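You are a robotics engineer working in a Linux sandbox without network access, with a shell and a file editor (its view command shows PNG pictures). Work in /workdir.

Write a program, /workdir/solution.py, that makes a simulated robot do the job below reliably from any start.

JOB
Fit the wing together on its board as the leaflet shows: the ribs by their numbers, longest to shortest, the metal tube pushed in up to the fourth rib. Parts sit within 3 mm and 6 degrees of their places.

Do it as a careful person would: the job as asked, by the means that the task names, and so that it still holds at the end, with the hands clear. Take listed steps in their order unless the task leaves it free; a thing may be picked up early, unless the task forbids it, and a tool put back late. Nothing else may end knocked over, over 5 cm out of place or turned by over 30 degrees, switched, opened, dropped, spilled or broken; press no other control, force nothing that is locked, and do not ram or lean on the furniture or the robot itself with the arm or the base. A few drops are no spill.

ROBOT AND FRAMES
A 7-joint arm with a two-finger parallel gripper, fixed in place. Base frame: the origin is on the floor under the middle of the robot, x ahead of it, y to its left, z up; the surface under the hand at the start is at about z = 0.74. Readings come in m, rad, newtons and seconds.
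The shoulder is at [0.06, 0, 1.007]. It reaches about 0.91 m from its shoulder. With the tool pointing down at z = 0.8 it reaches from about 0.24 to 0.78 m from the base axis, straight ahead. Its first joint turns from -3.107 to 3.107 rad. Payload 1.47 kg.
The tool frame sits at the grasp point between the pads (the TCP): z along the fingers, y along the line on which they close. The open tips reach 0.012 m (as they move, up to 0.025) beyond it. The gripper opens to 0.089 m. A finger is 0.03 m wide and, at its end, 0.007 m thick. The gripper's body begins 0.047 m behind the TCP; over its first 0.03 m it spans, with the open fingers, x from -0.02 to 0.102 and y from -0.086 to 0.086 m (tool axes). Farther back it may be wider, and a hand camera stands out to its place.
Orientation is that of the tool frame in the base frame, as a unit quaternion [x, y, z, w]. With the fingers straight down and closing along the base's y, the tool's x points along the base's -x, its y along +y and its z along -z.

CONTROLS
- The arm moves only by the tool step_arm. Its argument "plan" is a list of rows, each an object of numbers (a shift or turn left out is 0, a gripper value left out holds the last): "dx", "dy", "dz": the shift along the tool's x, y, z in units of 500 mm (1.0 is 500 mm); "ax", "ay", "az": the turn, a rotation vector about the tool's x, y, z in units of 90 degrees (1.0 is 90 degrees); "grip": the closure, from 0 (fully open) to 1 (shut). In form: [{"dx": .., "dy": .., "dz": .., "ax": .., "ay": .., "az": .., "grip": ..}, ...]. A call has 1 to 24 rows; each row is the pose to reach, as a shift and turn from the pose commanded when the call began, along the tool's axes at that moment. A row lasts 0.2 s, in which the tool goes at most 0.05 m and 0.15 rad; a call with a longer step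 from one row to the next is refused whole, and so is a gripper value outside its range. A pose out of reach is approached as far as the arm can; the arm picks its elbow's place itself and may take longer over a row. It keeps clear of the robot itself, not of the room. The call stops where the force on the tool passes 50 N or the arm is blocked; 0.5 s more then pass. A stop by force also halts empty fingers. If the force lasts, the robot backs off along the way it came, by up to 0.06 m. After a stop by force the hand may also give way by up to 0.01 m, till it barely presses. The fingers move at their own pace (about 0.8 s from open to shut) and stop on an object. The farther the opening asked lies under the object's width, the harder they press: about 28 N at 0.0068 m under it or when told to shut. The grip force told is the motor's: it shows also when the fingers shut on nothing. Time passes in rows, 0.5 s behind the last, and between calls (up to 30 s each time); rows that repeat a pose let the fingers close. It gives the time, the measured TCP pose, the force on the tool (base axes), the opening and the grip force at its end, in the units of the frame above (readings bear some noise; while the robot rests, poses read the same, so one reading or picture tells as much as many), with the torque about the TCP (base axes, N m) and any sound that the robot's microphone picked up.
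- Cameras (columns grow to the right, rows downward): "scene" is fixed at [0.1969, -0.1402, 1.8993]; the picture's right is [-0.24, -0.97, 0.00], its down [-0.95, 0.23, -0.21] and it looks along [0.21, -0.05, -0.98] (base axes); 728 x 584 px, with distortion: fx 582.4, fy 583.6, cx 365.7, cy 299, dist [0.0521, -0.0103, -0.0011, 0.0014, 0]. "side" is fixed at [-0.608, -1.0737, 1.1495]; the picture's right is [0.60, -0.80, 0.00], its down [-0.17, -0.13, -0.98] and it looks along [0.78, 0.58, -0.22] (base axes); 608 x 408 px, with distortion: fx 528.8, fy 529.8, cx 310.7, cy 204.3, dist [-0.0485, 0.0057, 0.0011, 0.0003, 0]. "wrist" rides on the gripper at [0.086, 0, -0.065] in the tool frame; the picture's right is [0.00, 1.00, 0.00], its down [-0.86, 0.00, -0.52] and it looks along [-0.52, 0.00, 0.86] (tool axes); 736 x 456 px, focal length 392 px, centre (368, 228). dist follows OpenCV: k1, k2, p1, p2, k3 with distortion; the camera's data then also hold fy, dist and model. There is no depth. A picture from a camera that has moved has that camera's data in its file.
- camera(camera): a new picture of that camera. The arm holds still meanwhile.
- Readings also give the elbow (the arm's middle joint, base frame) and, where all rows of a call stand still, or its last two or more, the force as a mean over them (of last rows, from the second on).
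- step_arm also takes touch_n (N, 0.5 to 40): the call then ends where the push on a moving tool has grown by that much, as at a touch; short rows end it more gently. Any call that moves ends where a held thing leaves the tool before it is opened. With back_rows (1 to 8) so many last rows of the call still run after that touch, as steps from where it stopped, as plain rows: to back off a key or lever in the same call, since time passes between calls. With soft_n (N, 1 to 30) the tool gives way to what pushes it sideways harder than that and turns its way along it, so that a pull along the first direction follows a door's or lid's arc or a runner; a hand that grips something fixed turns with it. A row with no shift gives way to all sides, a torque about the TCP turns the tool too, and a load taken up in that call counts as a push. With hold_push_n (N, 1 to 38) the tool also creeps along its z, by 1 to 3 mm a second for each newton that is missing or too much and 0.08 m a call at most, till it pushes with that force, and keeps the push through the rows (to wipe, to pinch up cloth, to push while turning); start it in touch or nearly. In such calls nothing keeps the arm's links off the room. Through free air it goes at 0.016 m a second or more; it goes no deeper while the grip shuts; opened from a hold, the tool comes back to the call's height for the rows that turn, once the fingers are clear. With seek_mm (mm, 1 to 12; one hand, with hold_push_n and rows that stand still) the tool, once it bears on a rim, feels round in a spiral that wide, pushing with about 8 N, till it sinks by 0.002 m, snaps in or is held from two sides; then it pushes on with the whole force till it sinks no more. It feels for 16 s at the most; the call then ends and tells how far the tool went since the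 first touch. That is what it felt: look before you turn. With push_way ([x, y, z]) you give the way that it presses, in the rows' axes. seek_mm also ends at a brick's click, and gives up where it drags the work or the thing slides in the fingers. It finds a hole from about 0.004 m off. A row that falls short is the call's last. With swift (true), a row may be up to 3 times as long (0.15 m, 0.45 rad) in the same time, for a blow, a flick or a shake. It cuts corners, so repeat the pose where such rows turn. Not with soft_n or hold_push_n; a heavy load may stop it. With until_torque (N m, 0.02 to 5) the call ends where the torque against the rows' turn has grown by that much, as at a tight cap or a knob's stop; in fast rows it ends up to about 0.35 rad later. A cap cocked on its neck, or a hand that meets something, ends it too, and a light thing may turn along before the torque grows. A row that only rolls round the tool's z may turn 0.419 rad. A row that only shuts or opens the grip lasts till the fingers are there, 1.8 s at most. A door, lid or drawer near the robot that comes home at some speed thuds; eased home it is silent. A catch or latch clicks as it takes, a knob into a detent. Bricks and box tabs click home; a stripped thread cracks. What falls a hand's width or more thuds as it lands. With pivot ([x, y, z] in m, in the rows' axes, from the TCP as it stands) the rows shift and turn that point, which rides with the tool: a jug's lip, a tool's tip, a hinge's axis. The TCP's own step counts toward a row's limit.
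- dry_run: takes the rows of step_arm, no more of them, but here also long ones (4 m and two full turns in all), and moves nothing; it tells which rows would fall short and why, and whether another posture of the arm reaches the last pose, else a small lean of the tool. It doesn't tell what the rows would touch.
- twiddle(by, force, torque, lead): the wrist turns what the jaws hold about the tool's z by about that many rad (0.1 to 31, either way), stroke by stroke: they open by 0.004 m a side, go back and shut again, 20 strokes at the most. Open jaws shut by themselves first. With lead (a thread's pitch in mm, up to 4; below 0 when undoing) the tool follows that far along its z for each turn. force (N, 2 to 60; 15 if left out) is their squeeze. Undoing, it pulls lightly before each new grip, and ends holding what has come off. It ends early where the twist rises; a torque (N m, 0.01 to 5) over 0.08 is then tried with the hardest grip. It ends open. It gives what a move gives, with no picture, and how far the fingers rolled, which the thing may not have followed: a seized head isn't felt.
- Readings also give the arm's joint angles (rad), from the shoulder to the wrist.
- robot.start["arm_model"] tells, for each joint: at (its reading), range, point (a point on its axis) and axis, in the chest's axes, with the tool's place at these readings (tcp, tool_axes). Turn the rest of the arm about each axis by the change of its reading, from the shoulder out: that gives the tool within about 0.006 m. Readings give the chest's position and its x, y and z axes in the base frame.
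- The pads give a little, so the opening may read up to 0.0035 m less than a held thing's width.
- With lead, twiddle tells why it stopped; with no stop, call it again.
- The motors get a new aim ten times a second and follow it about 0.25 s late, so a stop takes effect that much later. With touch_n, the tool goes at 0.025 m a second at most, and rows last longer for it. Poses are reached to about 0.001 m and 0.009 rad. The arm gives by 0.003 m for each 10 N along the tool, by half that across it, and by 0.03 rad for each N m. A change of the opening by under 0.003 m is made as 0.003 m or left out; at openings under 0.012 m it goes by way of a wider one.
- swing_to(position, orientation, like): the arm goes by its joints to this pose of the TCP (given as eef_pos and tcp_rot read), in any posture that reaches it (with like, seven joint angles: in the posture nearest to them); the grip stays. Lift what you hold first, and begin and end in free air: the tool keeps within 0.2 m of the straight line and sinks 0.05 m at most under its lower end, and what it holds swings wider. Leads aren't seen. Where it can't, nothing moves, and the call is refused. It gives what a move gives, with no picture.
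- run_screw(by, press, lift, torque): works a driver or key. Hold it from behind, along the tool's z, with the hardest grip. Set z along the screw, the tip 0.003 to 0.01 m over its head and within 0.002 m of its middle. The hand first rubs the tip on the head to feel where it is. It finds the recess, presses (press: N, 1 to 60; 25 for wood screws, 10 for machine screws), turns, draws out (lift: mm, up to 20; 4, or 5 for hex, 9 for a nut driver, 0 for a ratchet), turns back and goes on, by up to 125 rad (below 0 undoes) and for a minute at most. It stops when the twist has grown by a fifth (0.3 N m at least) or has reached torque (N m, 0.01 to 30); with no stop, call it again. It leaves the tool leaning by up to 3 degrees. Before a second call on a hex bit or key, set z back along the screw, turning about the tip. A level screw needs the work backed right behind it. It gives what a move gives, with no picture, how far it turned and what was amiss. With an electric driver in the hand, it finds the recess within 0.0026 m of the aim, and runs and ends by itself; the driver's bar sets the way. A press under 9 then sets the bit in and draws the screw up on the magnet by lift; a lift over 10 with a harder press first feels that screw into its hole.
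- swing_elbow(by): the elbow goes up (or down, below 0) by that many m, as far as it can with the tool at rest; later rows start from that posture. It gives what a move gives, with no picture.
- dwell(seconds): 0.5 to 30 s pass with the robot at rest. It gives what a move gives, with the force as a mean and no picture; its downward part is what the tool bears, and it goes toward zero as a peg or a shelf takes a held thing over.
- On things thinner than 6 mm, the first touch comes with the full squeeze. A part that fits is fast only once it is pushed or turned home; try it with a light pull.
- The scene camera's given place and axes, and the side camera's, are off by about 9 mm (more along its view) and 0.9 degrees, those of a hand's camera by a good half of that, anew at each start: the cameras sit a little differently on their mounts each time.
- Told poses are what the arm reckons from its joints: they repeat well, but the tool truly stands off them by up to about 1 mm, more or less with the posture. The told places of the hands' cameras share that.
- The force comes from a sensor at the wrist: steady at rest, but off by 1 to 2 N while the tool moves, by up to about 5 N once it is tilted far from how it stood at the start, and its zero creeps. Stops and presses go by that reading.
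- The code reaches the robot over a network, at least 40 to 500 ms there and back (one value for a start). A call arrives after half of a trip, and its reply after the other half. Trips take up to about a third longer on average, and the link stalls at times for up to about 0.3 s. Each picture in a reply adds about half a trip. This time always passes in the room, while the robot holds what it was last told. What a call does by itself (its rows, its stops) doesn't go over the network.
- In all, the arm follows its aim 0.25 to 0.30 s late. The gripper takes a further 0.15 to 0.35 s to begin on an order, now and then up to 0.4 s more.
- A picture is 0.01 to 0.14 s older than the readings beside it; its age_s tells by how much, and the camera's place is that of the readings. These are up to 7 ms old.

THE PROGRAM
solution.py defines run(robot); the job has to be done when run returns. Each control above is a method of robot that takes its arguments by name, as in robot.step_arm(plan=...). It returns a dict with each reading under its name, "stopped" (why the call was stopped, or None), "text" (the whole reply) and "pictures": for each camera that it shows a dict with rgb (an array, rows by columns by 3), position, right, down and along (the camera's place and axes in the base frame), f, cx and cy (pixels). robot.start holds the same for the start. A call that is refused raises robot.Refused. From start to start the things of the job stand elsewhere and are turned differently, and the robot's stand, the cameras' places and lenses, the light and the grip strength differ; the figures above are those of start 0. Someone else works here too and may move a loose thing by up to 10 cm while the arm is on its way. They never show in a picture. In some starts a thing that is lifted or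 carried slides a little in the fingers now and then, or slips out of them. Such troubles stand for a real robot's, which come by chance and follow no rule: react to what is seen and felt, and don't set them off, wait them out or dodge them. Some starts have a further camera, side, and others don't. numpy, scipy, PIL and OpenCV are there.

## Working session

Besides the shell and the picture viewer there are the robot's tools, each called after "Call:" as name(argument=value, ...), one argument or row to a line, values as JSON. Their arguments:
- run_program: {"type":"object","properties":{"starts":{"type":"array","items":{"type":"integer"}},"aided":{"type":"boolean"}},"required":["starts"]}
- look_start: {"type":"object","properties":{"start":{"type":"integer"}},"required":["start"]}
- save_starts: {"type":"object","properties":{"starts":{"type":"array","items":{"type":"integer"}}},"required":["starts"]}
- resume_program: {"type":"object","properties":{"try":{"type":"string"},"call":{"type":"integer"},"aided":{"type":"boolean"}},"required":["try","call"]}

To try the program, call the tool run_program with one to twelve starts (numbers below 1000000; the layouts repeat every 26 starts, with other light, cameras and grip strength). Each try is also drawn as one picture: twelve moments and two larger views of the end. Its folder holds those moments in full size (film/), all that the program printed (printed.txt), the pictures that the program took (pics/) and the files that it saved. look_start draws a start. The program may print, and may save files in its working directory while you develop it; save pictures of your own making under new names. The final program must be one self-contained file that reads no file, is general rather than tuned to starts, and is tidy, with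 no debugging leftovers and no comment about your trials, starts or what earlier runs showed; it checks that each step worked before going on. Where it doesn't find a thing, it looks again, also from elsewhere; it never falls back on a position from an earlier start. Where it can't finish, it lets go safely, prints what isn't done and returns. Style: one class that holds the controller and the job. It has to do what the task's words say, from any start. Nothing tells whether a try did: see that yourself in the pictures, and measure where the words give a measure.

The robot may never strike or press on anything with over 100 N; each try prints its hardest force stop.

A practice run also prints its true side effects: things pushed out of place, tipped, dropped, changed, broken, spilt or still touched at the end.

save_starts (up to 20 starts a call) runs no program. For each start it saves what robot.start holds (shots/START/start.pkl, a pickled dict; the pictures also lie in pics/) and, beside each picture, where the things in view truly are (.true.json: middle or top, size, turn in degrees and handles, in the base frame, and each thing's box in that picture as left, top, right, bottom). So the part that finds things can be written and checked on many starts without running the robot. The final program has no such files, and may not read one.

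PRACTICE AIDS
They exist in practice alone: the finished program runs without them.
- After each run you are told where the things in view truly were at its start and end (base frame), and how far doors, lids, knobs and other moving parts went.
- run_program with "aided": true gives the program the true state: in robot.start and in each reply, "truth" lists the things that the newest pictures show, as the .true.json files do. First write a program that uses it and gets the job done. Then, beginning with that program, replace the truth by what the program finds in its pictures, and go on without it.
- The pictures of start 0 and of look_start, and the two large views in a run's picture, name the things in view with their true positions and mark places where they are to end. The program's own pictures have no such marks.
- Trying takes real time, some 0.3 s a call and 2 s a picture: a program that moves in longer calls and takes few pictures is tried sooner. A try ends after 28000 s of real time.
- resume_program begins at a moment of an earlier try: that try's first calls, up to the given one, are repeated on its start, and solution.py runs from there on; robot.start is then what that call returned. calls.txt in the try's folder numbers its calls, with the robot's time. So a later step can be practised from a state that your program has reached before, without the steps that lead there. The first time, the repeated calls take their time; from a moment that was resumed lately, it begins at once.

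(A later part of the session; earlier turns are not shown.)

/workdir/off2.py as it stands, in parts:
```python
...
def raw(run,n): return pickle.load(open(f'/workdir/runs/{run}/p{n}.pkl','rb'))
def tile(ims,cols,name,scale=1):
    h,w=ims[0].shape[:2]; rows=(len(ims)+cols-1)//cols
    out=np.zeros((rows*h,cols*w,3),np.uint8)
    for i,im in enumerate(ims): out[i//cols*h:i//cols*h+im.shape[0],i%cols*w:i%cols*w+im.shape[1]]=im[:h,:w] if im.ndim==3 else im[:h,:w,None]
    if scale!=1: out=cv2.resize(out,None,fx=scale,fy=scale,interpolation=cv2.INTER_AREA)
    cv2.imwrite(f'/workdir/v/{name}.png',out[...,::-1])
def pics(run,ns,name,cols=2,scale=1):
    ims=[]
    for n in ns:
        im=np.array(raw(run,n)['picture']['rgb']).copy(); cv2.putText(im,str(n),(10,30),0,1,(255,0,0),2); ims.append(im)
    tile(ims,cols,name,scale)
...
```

```bash
cd /workdir && ls runs | tail -14 && cat lg.py off2.py mkresume.py && cat runs/030_start49/printed.txt | head -60
```

```text
028_start4
029_start4
030_start1
030_start11
030_start2
030_start41
030_start43
030_start45
030_start46
030_start47
030_start48
030_start49
030_start5
030_start9
import sys,re
# lg.py run t0 t1 [v]
run,t0,t1=sys.argv[1],float(sys.argv[2]),float(sys.argv[3]); verbose=len(sys.argv)>4; t=0; pic=0
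for l in open(f'/workdir/runs/{run}/log.txt'):
    m=re.match(r'\[(\d+)\]|   ~([\d.]+)',l)
    if m: t=float(m.group(1) or m.group(2))
    if '#pic' in l: pic=l.split()[1]
    if t0<=t<=t1:
        l=re.sub(r' +',' ',l.rstrip()).replace('[ ','[').replace('array','').replace("stopped in row",'STOP').replace('the force on the tool changed by as much as was asked; the commanded pose now lies on the row','touch').replace("{'touch_n': ",'{')
        if l.startswith(' #'): continue
        if l.startswith(' ~'):
            if verbose: print(re.sub(r' M\[[^\]]*\]','',l)[:200])
        else: print(l[:170],f'p{pic}')
import pickle,numpy as np,cv2,time,glob,os,json
np.set_printoptions(suppress=True, linewidth=220, precision=2)
exec(''.join(open(f'/workdir/src/{n}.py').read() for n in ('a_geometry','b_vision','c_find')))
def raw(run,n): return pickle.load(open(f'/workdir/runs/{run}/p{n}.pkl','rb'))
def tile(ims,cols,name,scale=1):
    h,w=ims[0].shape[:2]; rows=(len(ims)+cols-1)//cols
    out=np.zeros((rows*h,cols*w,3),np.uint8)
    for i,im in enumerate(ims): out[i//cols*h:i//cols*h+im.shape[0],i%cols*w:i%cols*w+im.shape[1]]=im[:h,:w] if im.ndim==3 else im[:h,:w,None]
    if scale!=1: out=cv2.resize(out,None,fx=scale,fy=scale,interpolation=cv2.INTER_AREA)
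    cv2.imwrite(f'/workdir/v/{name}.png',out[...,::-1])
def pics(run,ns,name,cols=2,scale=1):
    ims=[]
    for n in ns:
        im=np.array(raw(run,n)['picture']['rgb']).copy(); cv2.putText(im,str(n),(10,30),0,1,(255,0,0),2); ims.append(im)
    tile(ims,cols,name,scale)
PARTS=make_parts(); SHEET=prism(box_outline(235,.1),0,-210,210,50)
SLAB=prism([(-117.5,-20),(117.5,-20),(117.5,0),(-117.5,0)],0,-210,210,50)
STARTS=[0,1,4,5,8,13,20,21,22,24,32,16]
def load(run,n,ref=None):
    r=raw(run,n); q=r if ref is None else raw(run,ref)
    v=make_view(r['picture'],r['position'],r['opening'],q['gains']); v.free=unhidden(v,q['mount']); v.camera=v.camera@q['mount']; v.seen=inverse(v.camera)
    v.board=paint(v,SHEET,v.seen@q['board']); v.B=q['board']; v.clear=v.free&~(cv2.dilate(paint(v,SLAB,v.seen@q['board']),np.ones((5,5),np.uint8))>cv2.erode(v.board,np.ones((5,5),np.uint8))); v.rgb=np.array(r['picture']['rgb']); v.raw=r; v.name=f'{run[4:]}/{n}'
    return v
def truths(run,ns):
    out={}
    for n in ns:
        for t in raw(run,n)['truth'] or []:
            name={'joiner tube':'tube','wing tip block':'tip block'}.get(t['name'],t['name']); yaw=np.radians(t['yaw'])
            if name=='plywood rib': name='rib %d'%round((156-t['size'][1]*1000)/6+1); yaw+=np.pi/2
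            if name=='tip block': yaw+=np.pi/2
            h=[p.height for p in PARTS if p.name==name]
            out[name]=pose(t['centre'][0]*1000,t['centre'][1]*1000,t['centre'][2]*1000-(h[0]/2 if h else 0),yaw)
    return out
LINES=plan_lines(); JIG=joined(jig_blocks(PARTS))
RIM=prism([(-210,-117.5),(210,-117.5),(210,117.5),(-210,117.5)],2,-0.01,0,5)
def picno(run,pat):
    out=[];n=0
    for l in open(f'/workdir/runs/{run}/log.txt'):
        if '#pic' in l: n=int(l.split()[1])
        if pat in l: out.append(n)
    return out
def builder(run,n):
    exec(open('/workdir/src/d_robot.py').read(),globals())
    r=raw(run,n); d=WingBuilder.__new__(WingBuilder); d.parts=make_parts(); d.board=d.bench=r['board']; d.rack=r.get('rack'); d.rest_z=r.get('rest_z',752); d.note=lambda *a:None
    for p,(_,at,f) in zip(d.parts,r['parts']): p.pose,p.fitted=at,f
    d.jig=JIG; d.sheet=RIM; d.lines=LINES
    return d,[p for p in d.parts if not p.fitted][0]
import sys,pickle,base64,os
os.system('sh /workdir/build.sh')
r=pickle.load(open(f'/workdir/runs/{sys.argv[1]}/p{sys.argv[2]}.pkl','rb')); r.pop('picture'); r['count']=int(sys.argv[3])
open('/workdir/solution.py','a').write(f"\nSTATE = {base64.b64encode(pickle.dumps(r))!r}\n")
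drops {'': 0.63, 'rib 5': 0.73, 'carbon spar': 0.78}
clings 122 5 480
clings 156 12 477
clings 108 7 439
clings 65 28 447
rib 5: dropped on purpose
rib 5: the fingers did not get round it
rib 5: the fingers did not get round it
rib 5: it had fallen over and is laid down again
rib 5: it does not sit in its place
rib 5: it does not sit in its place
rib 5: it had fallen over and is laid down again
rib 5: it slipped out of the fingers
rib 5: it does not sit in its place
rib 5: it had fallen over and is laid down again
Stopped: the rib 5 could not be fitted.
Not done: rib 5, rib 6, rib 7, rib 8, carbon spar, tip block, tube
```

```bash
cd /workdir && grep -n DROPPED runs/030_start49/log.txt; python lg.py 030_start49 380 2000 | head -120; ls runs/030_start49 | head -20
```

```text
318:[379] DROPPED rib 5 0.73
[381] ===== rib 5 p48
[386] guesses [(1.96, ([308., 445.])), (1.47, ([633., 193.]))] p49
[403] identified rib 5 50 [310.2 449.2 768.8] ypr[48.1 -1.6 40.1] 0.91 p51
[403] grip 9.6 [-69.6 5.9 26.1] ypr[0. -9.7 180. ] [263.1 396.8 797.9] ypr[48.1 -11.3 180. ] 11.5 p51
[410] hover [0.2 -0.5 0.1 -0. -0. 0.2] 193 p52
[415] TROUBLE rib 5 the fingers did not get round it p52
[417] ===== rib 5 p52
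[422] guesses [(1.89, ([310., 443.]))] p53
[438] identified rib 5 90 [311.5 442.3 777.3] ypr[55. -5.5 30. ] 0.94 p55
[438] grip 7.48 [54.6 0.3 24.3] ypr[0. 0. 180.] [342.2 484.9 801. ] ypr[55. -5.5 180. ] 21.5 p55
[446] hover [0.4 -0.3 0.1 -0. -0. -0.5] 194 p56
[449] TROUBLE rib 5 the fingers did not get round it p56
[452] ===== rib 5 p56
[457] guesses [(1.97, ([311., 441.]))] p57
[473] identified rib 5 50 [309.8 444.2 768.5] ypr[50.8 -1.5 39.7] 0.93 p59
[473] grip 11.64 [-49.4 4. 24. ] ypr[0. 0. 180.] [279.5 404.2 796.1] ypr[50.8 -1.5 -180. ] 15.3 p59
[480] hover [0.1 -0.3 0.4 -0. -0. -0.3] 190 p60
[490] board [-0.06 0.29 0.11 -0.17 -0.02 -0.2 ] 253 p61
[490] in hand [1.75 -0.24 -0. -0. -0. -0.17] 2 p61
[494] lowered [0.1 0.1 0.3 -1.2 5.9 0.2] p61
[497] TROUBLE rib 5 it had fallen over and is laid down again p61
[499] ===== rib 5 p61
[504] guesses [(1.72, ([432., 347.])), (1.64, ([305., 483.])), (1.63, ([636., 189.]))] p62
[520] identified rib 5 50 [421.2 337. 770.6] ypr[58.7 -5. 36.7] 0.93 p64
[520] grip 0.08 [-1.4 0.3 23.9] ypr[0. 0. 180.] [423.5 331. 798.8] ypr[58.7 -5. 180. ] 22.8 p64
[527] hover [0.1 0.3 0.5 -0. -0. -0.7] 165 p65
[546] tipped 106 4.0 p66
[555] board [0.09 -0.12 0.19 -0.09 -0.13 -0.35] 192 p67
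[555] in hand [0.67 0.43 0. 0. -0. 3.5 ] 56 p67
[558] lowered [0.7 0.2 -9.3 2. 1. 3.4] p67
[565] board [0.05 -0.13 0.08 0.01 -0. -0.34] 349 p68
[565] inspected rib 5 [-0. -0.1 8.9 -0. -97.3 1.1] 109 15.3 p68
[569] board [0.1 -0.01 0.09 -0.04 -0.06 -0.06] 428 p69
[569] inspected rib 5 [0. 0. 8.6 -0. -93.5 3.1] 107 14.8 p69
[569] TROUBLE rib 5 it does not sit in its place p69
[572] ===== rib 5 p69
[577] guesses [(1.6, ([305., 482.])), (1.59, ([633., 187.]))] p70
[592] identified rib 5 0 [295.9 460.5 763.8] ypr[51.8 0.7 -0.3] 0.66 p72
[592] grip 5.95 [0. 0. 31.6] ypr[0. 0. 180.] [295.9 460.7 795.4] ypr[51.8 0. 180. ] 4.0 p72
[599] hover [4.8 -0.3 1.8 -0. -0. -1.8] 183 p73
[608] board [-0.19 0.05 0.22 -0.15 0.23 -0.79] 397 p74
[608] in hand [3.42 0.09 -0. 0. 0. 0.53] 30 p74
[611] lowered [4. 1. -30.3 -3.9 21.9 1.1] p74
[613] lowered [4.8 1.3 -30.4 -3.9 21.9 1.1] p74
[615] lowered [6. 1.2 -30.1 -5.7 21.2 1.1] p74
[617] lowered [5.5 1.2 -30.1 -5.7 21.2 1.1] p74
[619] lowered [4.9 1.1 -30.4 -5.7 21.2 1.1] p74
[621] lowered [5.2 0.4 -30.2 -3.9 21.9 1.1] p74
[623] lowered [5.2 0.7 -30.6 -5.7 21.2 1.1] p74
[626] lowered [4.7 1.2 -29. -3.9 21.9 1.1] p74
[628] lowered [5.2 1.2 -28.8 -5.7 21.2 1.1] p74
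[635] board [0.28 0.13 0.04 -0.03 0.13 0.86] 292 p75
[635] inspected rib 5 [-0. 0. 2.4 -0. 6.4 -0.2] 32 2.8 p75
[639] board [-0.18 -0.14 0.17 -0.05 0.09 -0.37] 422 p76
[639] inspected rib 5 [-0. 0. 2.3 0. 12.4 -0.4] 34 3.2 p76
[639] TROUBLE rib 5 it does not sit in its place p76
[642] ===== rib 5 p76
[647] guesses [(1.77, ([506., 274.])), (1.7, ([474., 306.])), (1.47, ([418., 305.])), (1.7, ([542., 234.])), (1.62, ([641., 190.])), (1.47, ([628., 105.])), (1.48, ([721. p77
[663] identified rib 5 90 [497.1 268.9 778.4] ypr[46.4 -3.4 -28.7] 0.75 p79
[663] grip 0.08 [-1.4 0.3 24. ] ypr[0. 0. 180.] [494.5 267.9 796.7] ypr[46.4 -3.4 180. ] 21.8 p79
[670] hover [0.9 0.3 3.8 0. 0. -3.3] 159 p80
[678] board [0.02 0.05 0.14 -0.13 0.28 -0.18] 422 p81
[678] in hand [0.31 -0.01 -0. 0. 0. -0.01] 1 p81
[681] lowered [1.3 0.3 -17.7 1.1 8.3 -2.5] p81
[684] TROUBLE rib 5 it had fallen over and is laid down again p81
[686] ===== rib 5 p81
[691] guesses [(1.57, ([477., 302.])), (1.46, ([403., 316.])), (1.74, ([542., 234.])), (1.59, ([638., 191.])), (1.44, ([719., 185.])), (1.7, ([629., 193.]))] p82
[708] identified rib 5 -50 [528.5 241.7 777.6] ypr[48.6 -6.4 47.4] 0.8 p84
[708] grip 0.0 [6.6 -0. 33.9] ypr[0. 0. 180.] [535.8 239.9 806.4] ypr[48.6 -6.4 180. ] 5.1 p84
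[716] hover [1.5 0. 0.1 0. 0. 2. ] 96 p85
[723] TROUBLE rib 5 it slipped out of the fingers p85
[726] ===== rib 5 p85
[731] guesses [(1.72, ([667., 59.])), (1.66, ([468., 309.])), (1.51, ([393., 326.])), (1.68, ([643., 187.])), (1.47, ([724., 182.])), (1.7, ([619., 201.]))] p86
[745] identified rib 5 0 [664. 71.3 740.3] ypr[-49.1 0.3 0.1] 0.39 p88
[759] identified rib 5 0 [609.9 206.9 765.7] ypr[-42.5 5.5 0.1] 0.55 p90
[759] grip 0.0 [0. 0. 31.6] ypr[0. 0. 180.] [612.1 204.8 797.1] ypr[-42.5 5.5 180. ] 4.0 p90
[767] hover [0.7 -0.2 0.8 -0. -0. 0.2] 165 p91
[777] board [-0.29 -0.47 0.05 -0.21 0.51 2.37] 584 p92
[777] in hand [0.66 -0.08 -0. -0. 0. 0.4 ] 50 p92
[780] lowered [1.8 -0. -16.1 2.4 2.5 3.9] p92
[782] lowered [0.3 0.3 -15.8 0.6 1.7 3.9] p92
[785] lowered [0.5 -0.6 -16. 1.3 -0.1 3.9] p92
[787] lowered [0.4 -0.5 -16. 1.3 -0.1 3.9] p92
[790] lowered [0.2 0.2 -16.1 1.3 -0.1 3.9] p92
[792] lowered [0.4 0.1 -15.9 1.3 -0.1 3.9] p92
[794] lowered [0.7 0.3 -16.3 0.6 1.7 3.9] p92
[797] lowered [0.7 -0.5 -15.7 1.3 -0.1 3.9] p92
[799] lowered [0.2 0.2 -15.9 0.1 8. 3.9] p92
[806] board [0. -0.14 -0.08 0. 0.21 0.03] 530 p93
[806] inspected rib 5 [0. 0. 1.7 0. 6.5 -0.3] 3 2.1 p93
[810] board [0.23 -0.15 0.03 -0.05 0.06 0.36] 668 p94
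[810] inspected rib 5 [0. 0. 1.5 -0. 2.1 -0.1] 1 1.7 p94
[810] TROUBLE rib 5 it does not sit in its place p94
[813] ===== rib 5 p94
[818] guesses [(1.79, ([379., 240.])), (1.63, ([634., 187.])), (1.44, ([596., 133.])), (1.47, ([721., 184.]))] p95
[830] identified rib 5 -90 [381. 246.1 774.9] ypr[132.4 -8.4 26.6] 0.83 p97
[830] grip 5.64 [70.6 -1.6 24. ] ypr[0. 0. 180.] [337.6 297.4 803.7] ypr[132.4 -8.4 180. ] 19.3 p97
[838] hover [0.2 -0.2 -0. 0. 0. -1.2] 143 p98
[848] board [-0.37 0.26 0.16 -0.06 0.4 0.5 ] 549 p99
[848] in hand [0. 0. 0. 0. 0. 0.] 0 p99
[853] lowered [0.3 0.1 -1.6 1.4 -1.9 -1.1] p99
[855] TROUBLE rib 5 it had fallen over and is laid down again p99
calls.txt
film
film.png
log.txt
p1.pkl
p10.pkl
p11.pkl
p12.pkl
p13.pkl
p14.pkl
p15.pkl
p16.pkl
p17.pkl
p18.pkl
p19.pkl
p2.pkl
p20.pkl
p21.pkl
p22.pkl
p23.pkl
```

```bash
cd /workdir && python -c "
from off2 import *
pics('030_start49',[64,66,67,68,70,71,72,74,75],'a',3,0.75)"
```

```text
(no output)
```

View /workdir/v/a.png

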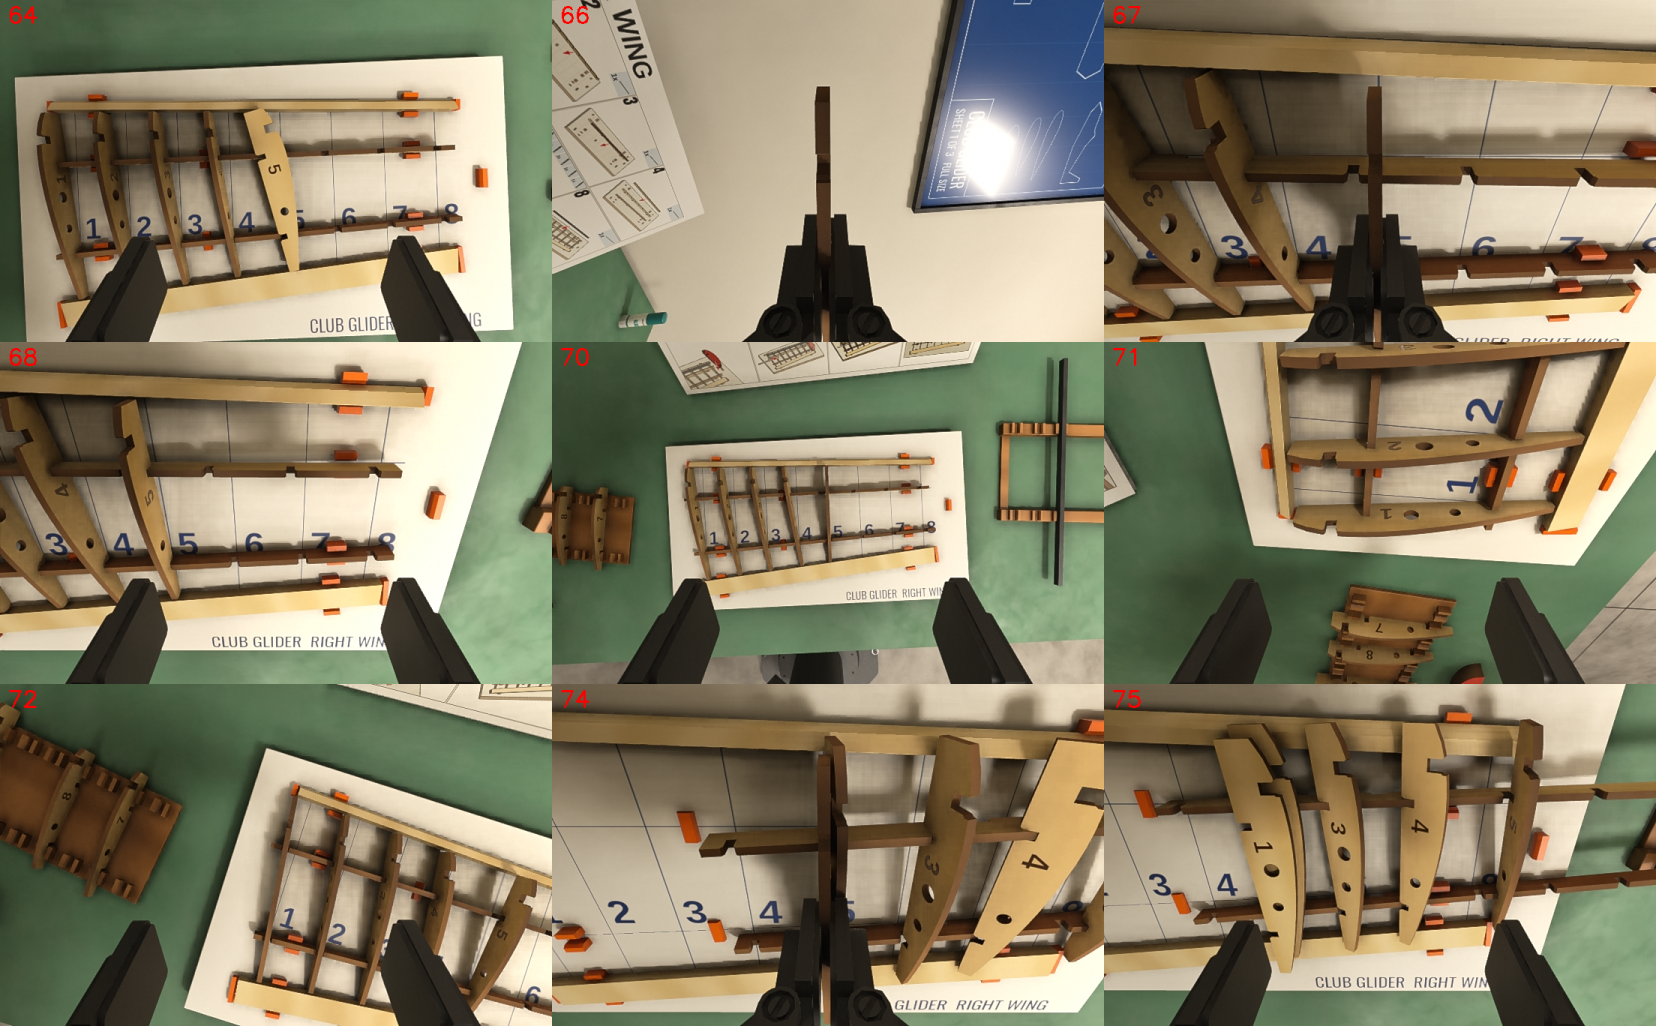

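```bash
cd /workdir && for s in 41 48 5; do echo "== $s"; head -1 runs/030_start$s/printed.txt; t=$(grep DROPPED runs/030_start$s/log.txt | tail -1 | sed 's/\[\([0-9]*\)\].*/\1/'); python lg.py 030_start$s $t 3000 | head -42; done
```

```text
== 41
drops {'rear spar': 0.72, 'rib 3': 0.39, 'carbon spar': 0.71}
[437] DROPPED rib 3 0.39 p49
[437] TROUBLE rib 3 dropped on purpose p49
[440] ===== rib 3 p49
[446] guesses [] p50
[459] stray [501. 264.9 745.3] ypr[-3.1 0.4 -0. ] 7.1 -27.0 p52
[459] grip 3.14 [-56.8 0. 25.8] ypr[0. 0. 180.] [444.4 267.9 771.1] ypr[-3.1 0. 180. ] 4.0 p52
[466] hover [-3.1 1. 0.8 -0. 0. 23.6] 32 p53
[477] board [0.07 -0.17 0.25 -0.2 0.31 -0.82] 211 p54
[477] in hand [-1.39 -0.2 0. 0. 0. 0.75] 31 p54
[482] lowered [-0.2 -0.2 0.4 1.7 6.2 0.7] p54
[491] board [-0.19 0.01 0.07 -0.14 0.35 0.81] 461 p55
[491] inspected rib 3 [0. 0.4 8. 0. -61.2 3. ] 79 12.4 p55
[496] board [-0.07 0.05 0.15 -0.16 0.33 0.09] 554 p56
[496] inspected rib 3 [0. 0.3 8. 0. -68.3 2.4] 89 12.9 p56
[496] TROUBLE rib 3 it does not sit in its place p56
[499] ===== rib 3 p56
[505] guesses [(1.55, ([524., -387.]))] p57
[523] identified rib 3 0 [526.4 -404.4 722. ] ypr[157.1 8.1 0.2] 0.34 p59
[542] identified rib 3 0 [438.7 -28.9 769.1] ypr[-0.2 -4. -0.1] 0.81 p61
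[542] grip 0.0 [4. 0. 31.6] ypr[0. 0. 180.] [440.5 -28.9 800.8] ypr[-0.2 -4. 180. ] 4.0 p61
[551] hover [-0.4 -0.4 0.5 0. -0. 0.3] 169 p62
[560] board [0.28 -0.21 0.23 -0.19 0.37 -1.34] 257 p63
[560] in hand [0.06 -0.11 0. 0. 0. -0.29] 54 p63
[565] lowered [0.5 0.3 0.2 1.6 1.3 5.3] p63
[573] board [-0.08 0.42 -0.05 -0.22 0.45 1.41] 425 p64
[573] inspected rib 3 [-0. -0.3 0. -0. 6.7 -2.1] 138 0.6 p64
[573] ===== rib 4 p64
[573] grip 0.0 [1. 0. 31.6] ypr[0. 0. 180.] [531.9 192.7 775.6] ypr[2.2 0. -180. ] 4.0 p64
[580] hover [-0. 2.8 0.1 0. 0. -17.8] 20 p65
[591] board [0.05 -0.23 -0.02 -0.24 0.6 -0.93] 248 p66
[591] in hand [2.34 0.05 -0. -0. -0. -0.23] 22 p66
[595] lowered [0.1 0.1 -6.7 -0.6 2.3 -2.5] p66
[600] lowered [0. 0.2 -6.7 -0.6 2.3 -2.5] p66
[604] lowered [0.4 0. -6.9 -0.6 2.3 -2.5] p66
[608] lowered [-0.5 0. -6.8 -0.6 2.3 -2.5] p66
[612] lowered [0.3 0.3 -6.7 -0.6 2.3 -2.5] p66
[616] lowered [-0.1 0.3 -6.6 -0.6 2.3 -2.5] p66
[620] lowered [0. -0.2 -6.8 -0.6 2.3 -2.5] p66
[624] lowered [0. 0.3 -6.9 -0.6 2.3 -2.5] p66
[628] lowered [0. 0.2 -6.6 -0.6 2.3 -2.5] p66
[637] board [-0.25 0.15 0.16 -0.19 0.06 0.97] 411 p67
[637] inspected rib 4 [0. 0.3 3.7 0. -4.1 -0.4] 78 4.0 p67
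== 48
drops {'': 0.07, 'rib 3': 0.72, 'tube': 0.51}
[373] DROPPED rib 3 0.72 p47
[373] TROUBLE rib 3 dropped on purpose p47
[376] ===== rib 3 p47
[381] guesses [(1.65, ([281., 444.]))] p48
[397] identified rib 3 0 [279.8 440.4 740. ] ypr[45.5 -0.2 -0.1] 0.51 p50
[397] grip 1.24 [4. 0. 31.6] ypr[0. 0. 180.] [284.3 441.5 771.7] ypr[45.5 0. -174.3] 4.0 p50
[406] hover [-0.1 -0.2 0.2 0. -0. -0.4] 125 p51
[409] TROUBLE rib 3 the fingers did not get round it p51
[412] ===== rib 3 p51
[417] guesses [(1.68, ([281., 441.]))] p52
[433] identified rib 3 0 [279.9 440.2 739.7] ypr[45.5 0.2 0.1] 0.5 p54
[433] grip 2.31 [-14.4 0. 33.2] ypr[0. -20.1 180. ] [269.9 429.9 772.9] ypr[45.5 -20.1 180. ] 4.0 p54
[441] hover [-0.1 0.2 0.1 -0. 0. 1.6] 72 p55
[444] TROUBLE rib 3 the fingers did not get round it p55
[446] ===== rib 3 p55
[452] guesses [(1.63, ([281., 443.]))] p56
[467] identified rib 3 0 [279.9 440.3 740.3] ypr[45.5 0. -0.2] 0.5 p58
[467] grip 6.18 [4. 0. 31.6] ypr[0. 0. 180.] [283.5 442.4 771.9] ypr[45.5 0. -177.1] 4.0 p58
[477] hover [-0.3 -0.2 -0. 0. -0. 1.4] 121 p59
[480] TROUBLE rib 3 the fingers did not get round it p59
[483] ===== rib 3 p59
[488] guesses [] p60
[506] guesses [] p63
[523] guesses [] p66
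[543] guesses [(1.58, ([644., 120.])), (1.48, ([728., 122.]))] p69
[559] identified rib 3 0 [632.8 94.8 732.6] ypr[45.4 6.8 -0.2] 0.28 p71
[573] identified rib 3 0 [740.3 104.8 729.4] ypr[135.9 11.1 0.2] 0.36 p73
[594] guesses [] p76
[602] guesses [] p77
[620] guesses [] p80
[642] guesses [(1.94, ([788., -20.])), (1.74, ([651., 113.])), (1.49, ([652., 27.])), (1.47, ([736., 114.]))] p83
[656] identified rib 3 0 [788.2 -21.3 740.6] ypr[-134.4 -0. 0.1] 0.32 p85
[671] identified rib 3 0 [641.6 114.8 721.8] ypr[45.9 9. 0.2] 0.34 p87
[686] identified rib 3 0 [642.8 26.7 729.4] ypr[135.9 10.3 0.1] 0.37 p89
[702] identified rib 3 0 [754.8 90.6 728.9] ypr[-44.5 10. -0.3] 0.38 p91
[709] guesses [(1.49, ([646., 114.])), (1.44, ([648., 27.])), (1.58, ([734., 112.]))] p92
[724] identified rib 3 0 [755.4 90.1 729.8] ypr[-44.4 9.8 -0.3] 0.38 p94
[739] identified rib 3 0 [656. 118.4 732.4] ypr[-134.3 8.7 -0.1] 0.29 p96
[753] identified rib 3 0 [642.5 26.8 729.7] ypr[135.9 10.4 0.3] 0.38 p98
[763] guesses [] p99
[771] guesses [(1.68, ([790., -21.])), (1.43, ([704., -17.]))] p100
[784] identified rib 3 0 [789.8 -20.3 741.9] ypr[45.8 0.3 -0.1] 0.3 p102
== 5
drops {'': 0.14, 'rib 5': 0.28, 'tip block': 0.41}
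[700] DROPPED tip block 0.41 p76
[700] TROUBLE tip block dropped on purpose p76
[703] ===== tip block p76
[709] guesses [] p77
[716] guesses [] p78
[722] guesses [] p79
[728] guesses [] p80
[737] guesses [] p81
[744] guesses [] p82
[750] guesses [] p83
[759] guesses [] p84
[764] guesses [] p85
[770] guesses [] p86
[778] guesses [] p87
[778] TROUBLE tip block it is nowhere to be seen p87
[780] ===== tip block p87
[788] guesses [] p88
[795] guesses [] p89
[800] guesses [] p90
[808] guesses [] p91
[817] guesses [] p92
[822] guesses [] p93
[829] guesses [] p94
[838] guesses [] p95
[844] guesses [] p96
[850] guesses [] p97
[858] guesses [] p98
[858] TROUBLE tip block it is nowhere to be seen p98
[860] ===== tip block p98
[868] guesses [] p99
[876] guesses [] p100
[881] guesses [] p101
[887] guesses [] p102
[896] guesses [] p103
[903] guesses [] p104
[909] guesses [] p105
[918] guesses [] p106
[923] guesses [] p107
[929] guesses [] p108
[937] guesses [] p109
[937] TROUBLE tip block it is nowhere to be seen p109
[940] ===== tip block p109Exception ignored on flushing sys.stdout:
BrokenPipeError: [Errno 32] Broken pipe
```

```bash
cd /workdir && python -c "
from off2 import *
ims=[]
for run,n in [('030_start41',51),('030_start41',52),('030_start41',65),('030_start48',48),('030_start48',50),('030_start48',51),('030_start48',60),('030_start5',77),('030_start5',78)]:
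    im=np.array(raw(run,n)['picture']['rgb']).copy(); cv2.putText(im,run[9:]+'/'+str(n),(10,30),0,1,(255,0,0),2); ims.append(im)
tile(ims,3,'a',0.8)"
```

```text
(no output)
```

View /workdir/v/a.png

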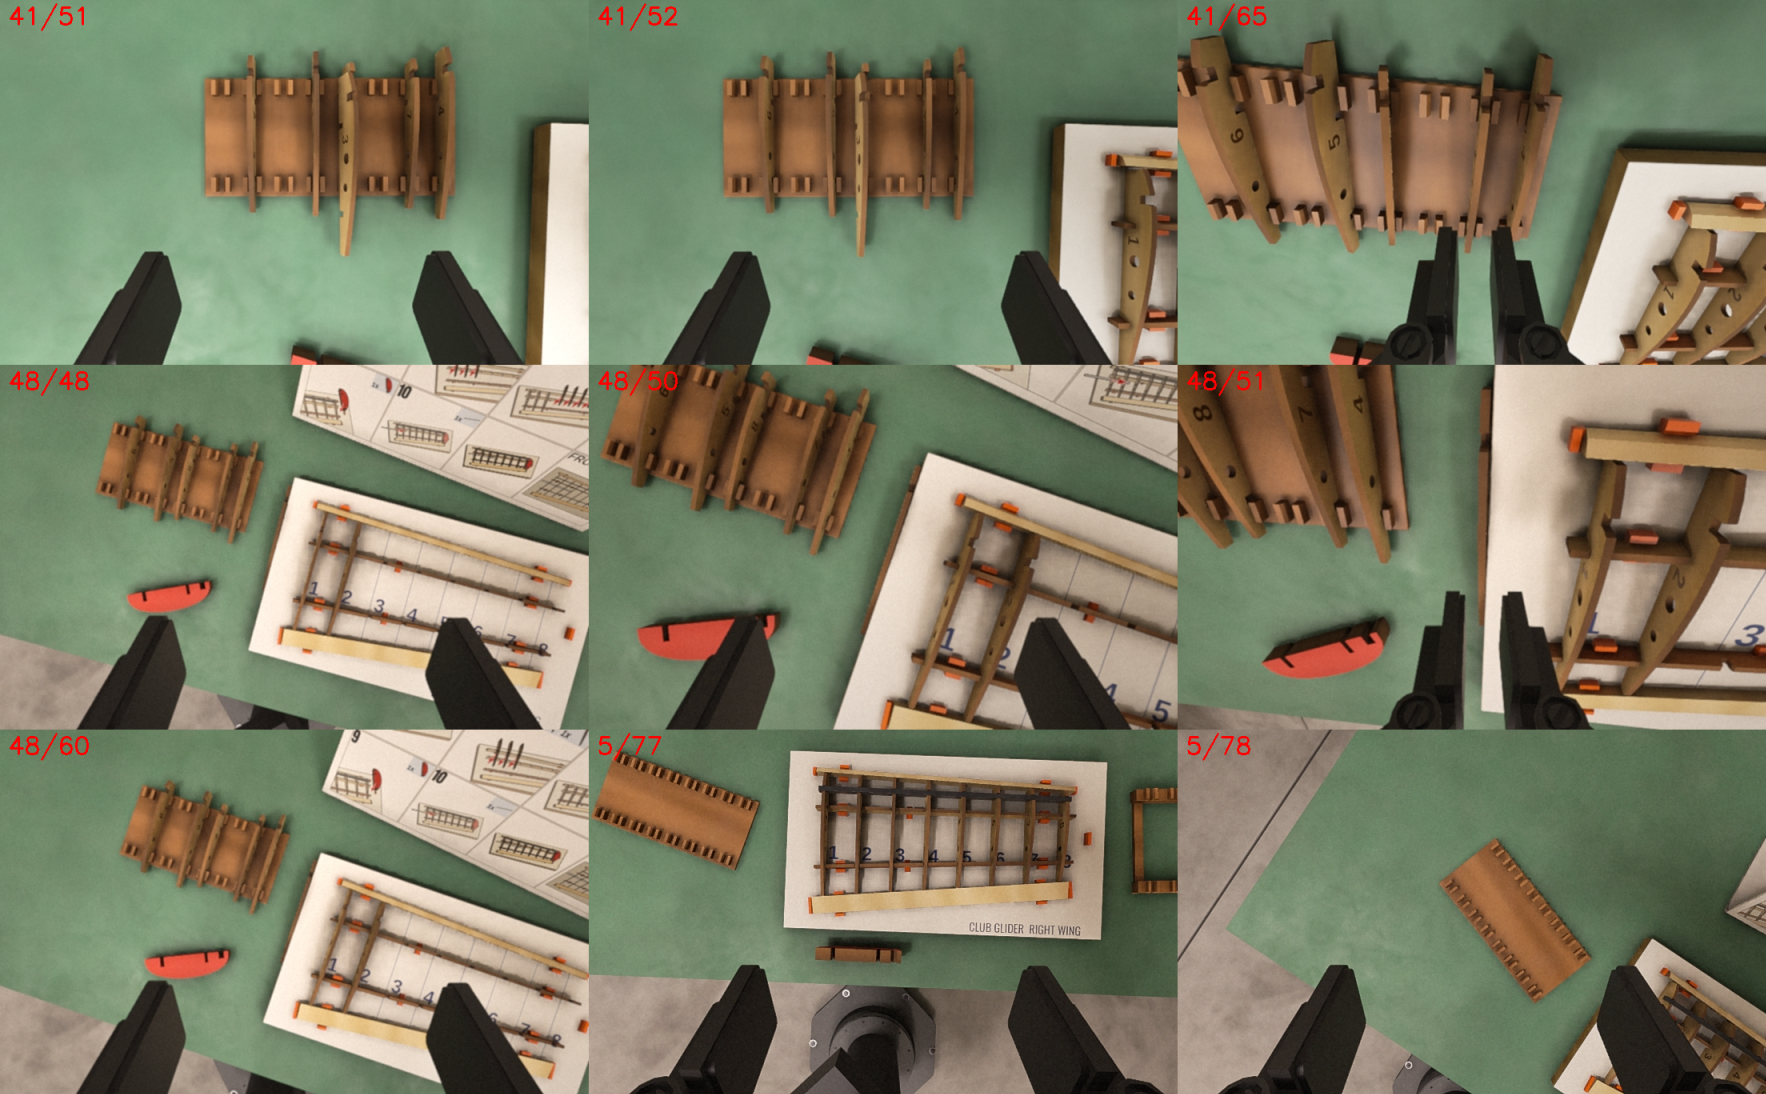

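```bash
cd /workdir && for s in 1 46 45 2; do echo "== $s"; head -1 runs/030_start$s/printed.txt; t=$(grep '===== tube' runs/030_start$s/log.txt | head -1 | sed 's/\[\([0-9]*\)\].*/\1/'); python lg.py 030_start$s $t 3000 2>/dev/null | grep -v "guesses \[\]" | grep -v '=====' | cut -c1-130 | head -36; done
```

```text
== 1
drops {'': 0.34, 'rib 8': 0.74, 'tube': 0.65}
[775] board [0.11 0.09 0.18 -0.03 -0.15 0.08] 251 p86
[775] inspected tip block [0.4 -0.5 0.1 -0. -0. -11.7] 160 1.3 p86
[782] guesses [(1.84, ([513., -478.]))] p87
[790] measured tube 0 [512.7 -478.9 751.4] ypr[172.6 0. 0. ] 0.67 True p88
[790] grip 0.0 [-28. 0. 23.8] ypr[0. 0. 180.] [484.9 -475.3 775.2] ypr[-7.4 0. 180. ] 8.0 p88
[797] hover [0. 0.5 -0. 0. -0. 16. ] 36 p89
[810] DROPPED tube 0.65 p89
[810] TROUBLE tube dropped on purpose p89
[819] guesses [(1.44, ([234., -172.]))] p90
[832] identified tube 0 [226.1 -206.2 736.7] ypr[89.9 -0. -0. ] 0.39 p92
[832] grip 0.67 [-28. -0. 23.8] ypr[180. 0. 180.] [226.1 -234.3 760.5] ypr[-90.1 0. -180. ] 8.0 p92
[839] hover [-0. 0.2 0. -0. -0. 0.9] 65 p93
[842] TROUBLE tube the fingers did not get round it p93
[848] swing refused it found no way there; nothing moved p93
[860] swing refused it found no way there; nothing moved p95
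[925] TROUBLE tube it is nowhere to be seen p104
[933] swing refused it found no way there; nothing moved p104
[945] swing refused it found no way there; nothing moved p106
[953] guesses [(1.74, ([716., 289.]))] p108
[975] identified tube 0 [715.5 240.2 741.6] ypr[81.3 -0.1 0. ] 0.39 p110
[975] grip 4.97 [-31.7 -0. 23.7] ypr[180. 8.6 180. ] [715.7 272.2 765.5] ypr[79.6 8.4 168.4] 8.0 p110
[983] hover [0. -0.2 0. -0. -0. 0.6] 55 p111
[988] TROUBLE tube the fingers did not get round it p111
[1010] swing refused it found no way there; nothing moved p113
[1071] TROUBLE tube it is nowhere to be seen p122
[1091] swing refused it found no way there; nothing moved p124
[1154] TROUBLE tube it is nowhere to be seen p133
[1174] swing refused it found no way there; nothing moved p135
[1240] TROUBLE tube it is nowhere to be seen p144
[1262] swing refused it found no way there; nothing moved p146
[1323] TROUBLE tube it is nowhere to be seen p155
[1343] swing refused it found no way there; nothing moved p157
[1404] TROUBLE tube it is nowhere to be seen p166
[1426] swing refused it found no way there; nothing moved p168
[1490] TROUBLE tube it is nowhere to be seen p177
== 46
drops {'leading edge': 0.54, 'rib 3': 0.6, 'tube': 0.45}
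[790] board [-0.46 -0.52 0.22 -0.02 -0.18 -0.35] 246 p88
[790] inspected tip block [-0.4 -0.6 0.1 0. -0. -26.2] 173 2.1 p88
[796] guesses [(1.71, ([676., 73.]))] p89
[802] measured tube 0 [677.6 73.9 752.1] ypr[41.7 -0. 0. ] 0.75 True p90
[802] grip 0.0 [-28. 0. 23.8] ypr[0. 0. 180.] [656.7 55.2 775.9] ypr[41.7 0. 180. ] 8.0 p90
[809] hover [0. 0. -0. -0. -0. -8.] 36 p91
[820] DROPPED tube 0.45 p91
[820] TROUBLE tube dropped on purpose p91
[828] guesses [(1.65, ([512., 593.]))] p92
[846] identified tube 0 [529.6 576.4 743.1] ypr[-55.2 0.1 -0. ] 0.52 p94
[846] grip 22.96 [-28. 0. 23.8] ypr[0. 0. 180.] [539.9 549.4 766.7] ypr[124.8 0. 162.8] 8.0 p94
[855] hover [-0. 0. 0. -0. 0. -0.1] 60 p95
[857] TROUBLE tube the fingers did not get round it p95
[932] TROUBLE tube it is nowhere to be seen p106
[1014] TROUBLE tube it is nowhere to be seen p117
[1093] TROUBLE tube it is nowhere to be seen p128
[1170] TROUBLE tube it is nowhere to be seen p139
[1248] TROUBLE tube it is nowhere to be seen p150
[1330] TROUBLE tube it is nowhere to be seen p161
[1408] TROUBLE tube it is nowhere to be seen p172
== 45
drops {'': 0.94, 'rib 7': 0.35, 'tube': 0.42}
[679] board [0.01 -0. 0.23 -0.02 -0.19 0.28] 244 p77
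[679] inspected tip block [0.5 0.4 0.1 0. -0. -1.1] 165 0.7 p77
[686] guesses [(1.74, ([451., -489.]))] p78
[692] measured tube 0 [451.8 -489. 751.8] ypr[4.4 -0. 0. ] 0.74 True p79
[692] grip 0.0 [-28. 0. 23.8] ypr[0. 0. 180.] [423.9 -491.1 775.6] ypr[4.4 0. 180. ] 8.0 p79
[699] hover [-0. -0.2 0. 0. 0. -23.7] 49 p80
[711] DROPPED tube 0.42 p80
[711] TROUBLE tube dropped on purpose p80
[720] guesses [(1.75, ([443., -288.]))] p81
[733] identified tube 0 [441. -291.4 741.3] ypr[0.6 0. 0. ] 0.47 p83
[733] grip 0.0 [-28. -0. 23.8] ypr[180. 0. 180.] [469. -291.1 765.1] ypr[0.6 0. 180. ] 8.0 p83
[741] hover [-0. -0.6 -0. 0. -0. -19.4] 35 p84
[744] TROUBLE tube the fingers did not get round it p84
[754] guesses [(1.76, ([443., -290.]))] p85
[768] identified tube 0 [441.4 -291.2 740.8] ypr[0.6 0.2 0. ] 0.48 p87
[768] grip 0.79 [-7.8 -0. 24. ] ypr[180. -9.7 180. ] [449.3 -291.2 764.7] ypr[0.6 -9.7 180. ] 8.0 p87
[775] hover [-0. 0.2 0. -0. 0. -3.4] 44 p88
[778] TROUBLE tube the fingers did not get round it p88
[788] guesses [(1.73, ([443., -291.]))] p89
[802] identified tube 0 [441.3 -292. 740.8] ypr[-179.4 -0.1 -0. ] 0.48 p91
[802] grip 0.0 [-28. 0. 23.8] ypr[0. 0. 180.] [413.3 -292.3 764.6] ypr[0.6 0. 180. ] 8.0 p91
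[810] hover [0. 2.6 -0. -0. -0. 9.5] 27 p92
[813] TROUBLE tube the fingers did not get round it p92
[822] guesses [(1.78, ([442., -290.]))] p93
[836] identified tube 0 [427.1 -292.2 741.2] ypr[0.6 -0. 0. ] 0.43 p95
[836] grip 1.51 [-3.5 -0. 25.4] ypr[180. -20.1 180. ] [430.6 -292.2 766.6] ypr[0.6 -20.1 180. ] 8.0 p95
[844] hover [-0. -0.3 0. 0. -0. -0.8] 48 p96
[863] poked 0 0 [-115.6 0.2 0.1] p96
[885] poked 0 1.4 [-65.2 -0.2 1.7] p96
[894] board [0.63 -0.15 0.13 -0.07 0.17 -0.16] 401 p97
[908] pushed 24.7 p97
[918] board [-0. -0.01 0.12 -0.07 0.17 -0.28] 404 p98
[932] pushed 24.4 p98
[941] board [-0.06 -0.02 0.19 -0.09 0.15 0.17] 405 p99
[955] pushed 18.0 p99
[958] TROUBLE tube it did not go home p99
== 2
drops {'main spar': 0.5, 'rib 1': 0.64, 'carbon spar': 0.24}
[1355] board [0.04 -0.6 0.22 -0.01 -0.18 0.4 ] 224 p138
[1355] inspected tip block [-0. -0.3 0. -0. 0. -13.5] 181 1.1 p138
[1361] guesses [(1.72, ([758., 126.]))] p139
[1370] measured tube 0 [755.3 124.8 752.5] ypr[45.3 -0. -0. ] 0.58 True p140
[1370] grip 0.12 [-28. 0. 23.8] ypr[0. 0. 180.] [735.6 104.9 776.3] ypr[45.3 0. 180. ] 8.0 p140
[1379] hover [0. -0.8 -0. 0. -0. 4.3] 49 p141
[1389] TROUBLE tube it slipped out of the fingers p141
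[1398] guesses [(1.74, ([644., 266.]))] p142
[1415] identified tube 0 [641.6 264.9 748. ] ypr[17.4 -4.7 0. ] 0.44 p144
[1415] grip 0.0 [-28. -0. 23.8] ypr[180. 0. 180.] [666.4 272.7 774. ] ypr[17.4 -4.7 180. ] 8.0 p144
[1422] hover [-0. 0.3 -0. -0. 0. 9. ] 63 p145
[1426] TROUBLE tube the fingers did not get round it p145
```

```bash
cd /workdir && python -c "
from off2 import *
ims=[]
for run,n in [('030_start1',90),('030_start1',93),('030_start46',92),('030_start46',95),('030_start45',83),('030_start45',84),('030_start45',97),('030_start2',144),('030_start2',145)]:
    im=np.array(raw(run,n)['picture']['rgb']).copy(); cv2.putText(im,run[9:]+'/'+str(n),(10,30),0,1,(255,0,0),2); ims.append(im)
tile(ims,3,'a',0.8)"; python lg.py 030_start45 740 745 v;  python lg.py 030_start45 775 778 v; python lg.py 030_start45 844 890 v; python lg.py 030_start2 1422 1427 v
```

```text
 ~740.0 at [465.6 -291.2 821.3] h1 e[-0.1 0.2 -0.2 -2. -2. -4.8] F[-0.6, 0.2, 0.3] o16.7 g0.1
[741] hover [-0. -0.6 -0. 0. -0. -19.4] 35 p84
 ~742.1 at [468.9 -291.1 793.1] h-0 e[-0.1 0.9 -0.2 -2. -4. -2.2] F[-0.3, 0.2, 0.5] o16.7 g0.1
 ~744.4 at [468.9 -291.1 765.1] h-0 e[0.1 -0.2 -4.9 -2. -4. -2.2] F[-1.4, 1.1, 1.2] o16.7 g0.0 {5} STOP 7: touch's line, as far along as the tool got
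[744] TROUBLE tube the fingers did not get round it p84
[775] hover [-0. 0.2 0. -0. 0. -3.4] 44 p88
 ~776.3 at [449.3 -291.3 792.7] h0 e[-0.7 0. 0.2 -0.7 -1.7 1. ] F[-0.6, 0.2, 0.3] o14.1 g0.0
[778] TROUBLE tube the fingers did not get round it p88
[844] hover [-0. -0.3 0. 0. -0. -0.8] 48 p96
 ~844.6 at [430.6 -291.9 794.6] h1 e[-0.3 -0. 0.4 -2.1 1.7 2.6] F[-0.6, 0.9, 0.2] o13.2 g0.1
 ~847.2 at [430.6 -291.9 766.6] h1 e[0.3 0.5 -2.1 -2.1 1.7 2.6] F[-0.8, 0.6, 0.4] o13.2 g0.0 {5} STOP 7: touch's line, as far along as the tool got
 ~848.4 at [430.6 -291.9 768.7] h1 e[-0.4 0.5 -0.1 -2.1 1.7 2.6] F[-0.6, 0.6, 0.4] o7.9 g28.2
 ~849.8 at [430.6 -291.9 798.7] h1 e[-0.4 -0. 0.2 -4.4 2. 4.2] F[-0.4, 0.8, 0.0] o7.9 g28.0
 ~854.3 at [437.7 207.1 810.3] h90 e[0.5 -0. 0.7 -0.3 3.5 1.5] F[0.1, 1.1, 0.1] o7.9 g27.9
 ~855.5 at [437.7 207.1 795.7] h90 e[0.1 0.3 0.2 -0.5 1. 2.9] F[0.5, 0.6, 0.0] o7.9 g27.2
 ~856.5 at [437.7 203.1 795.7] h90 e[-0.4 -0.1 0.4 -2.4 2.4 5.4] F[0.2, 0.6, -0.3] o7.9 g27.8 {2}
 ~861.0 at [437.7 194.1 795.7] h90 e[0.2 0.7 0.2 -2.4 2.4 5.4] F[-0.3, 0.7, -0.3] o7.9 g28.1 {2}
 ~863.1 at [437.7 159.1 795.7] h90 e[22. 0.2 8.4 -2.4 2.4 5.4] F[0.2, 0.1, -0.2] o7.9 g27.5 {2} STOP 7: touch's line, as far along as the tool got
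[863] poked 0 0 [-115.6 0.2 0.1] p96
 ~864.7 at [437.7 207.1 795.7] h90 e[-0. 0.3 0.5 -1.9 2.4 2.6] F[0.0, -0.1, -0.1] o7.9 g28.5
 ~865.5 at [437.7 207.1 797.1] h90 e[-0.1 0.2 0.5 -0.5 1. 2.9] F[0.0, -0.5, 0.2] o7.9 g27.1
 ~866.6 at [437.7 203.1 797.1] h90 e[0.1 0.4 0.4 -2.4 2.4 5.4] F[0.3, 0.5, -0.1] o7.9 g27.6 {2}
 ~871.0 at [437.7 194.1 797.1] h90 e[0. 0.4 -0.1 -1.9 2.4 2.6] F[0.3, 0.1, -0.3] o7.9 g27.8 {2}
 ~874.6 at [437.7 159.1 797.1] h90 e[0.2 -0. 0. -1. 1. 5.7] F[0.1, 0.6, -0.1] o7.9 g28.4 {2}
 ~878.9 at [437.7 150.1 797.1] h90 e[-0. -0.6 0.3 -2.4 2.4 5.4] F[0.4, 0.8, 0.0] o7.9 g27.6 {2}
 ~884.3 at [437.7 133.4 797.1] h90 e[0.3 -0.4 0.2 -2.4 2.4 5.4] F[0.2, 0.5, -0.7] o7.9 g28.3 {2}
 ~885.4 at [437.7 132. 797.1] h90 e[0.2 -0.1 0.1 -2.4 2.4 5.4] F[0.2, 0.5, -0.5] o7.9 g28.1 {2}
[885] poked 0 1.4 [-65.2 -0.2 1.7] p96
 ~886.6 at [437.7 132. 797.1] h90 e[0.3 -0.1 0.2 -1.9 2.4 2.6] F[0.3, 0.7, -0.4] o16.1 g0.0
 ~888.0 at [437.7 132. 842.1] h90 e[-0.1 -0.2 -0.2 -1. 1. 5.7] F[0.2, 0.6, -0.1] o16.1 g0.0
[1422] hover [-0. 0.3 -0. -0. 0. 9. ] 63 p145
 ~1423.9 at [664.2 271.9 801.9] h18 e[0.5 -0.2 -1.6 -0.3 0.3 3.5] F[0.2, -0.1, -0.4] o16.8 g0.0
 ~1426.1 at [666.4 272.6 774. ] h18 e[-0.1 -0.1 -7.4 -0.3 0.3 3.5] F[-0.2, -0.3, 0.4] o16.5 g0.1 {5} STOP 7: touch's line, as far along as the tool got
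[1426] TROUBLE tube the fingers did not get round it p145
```

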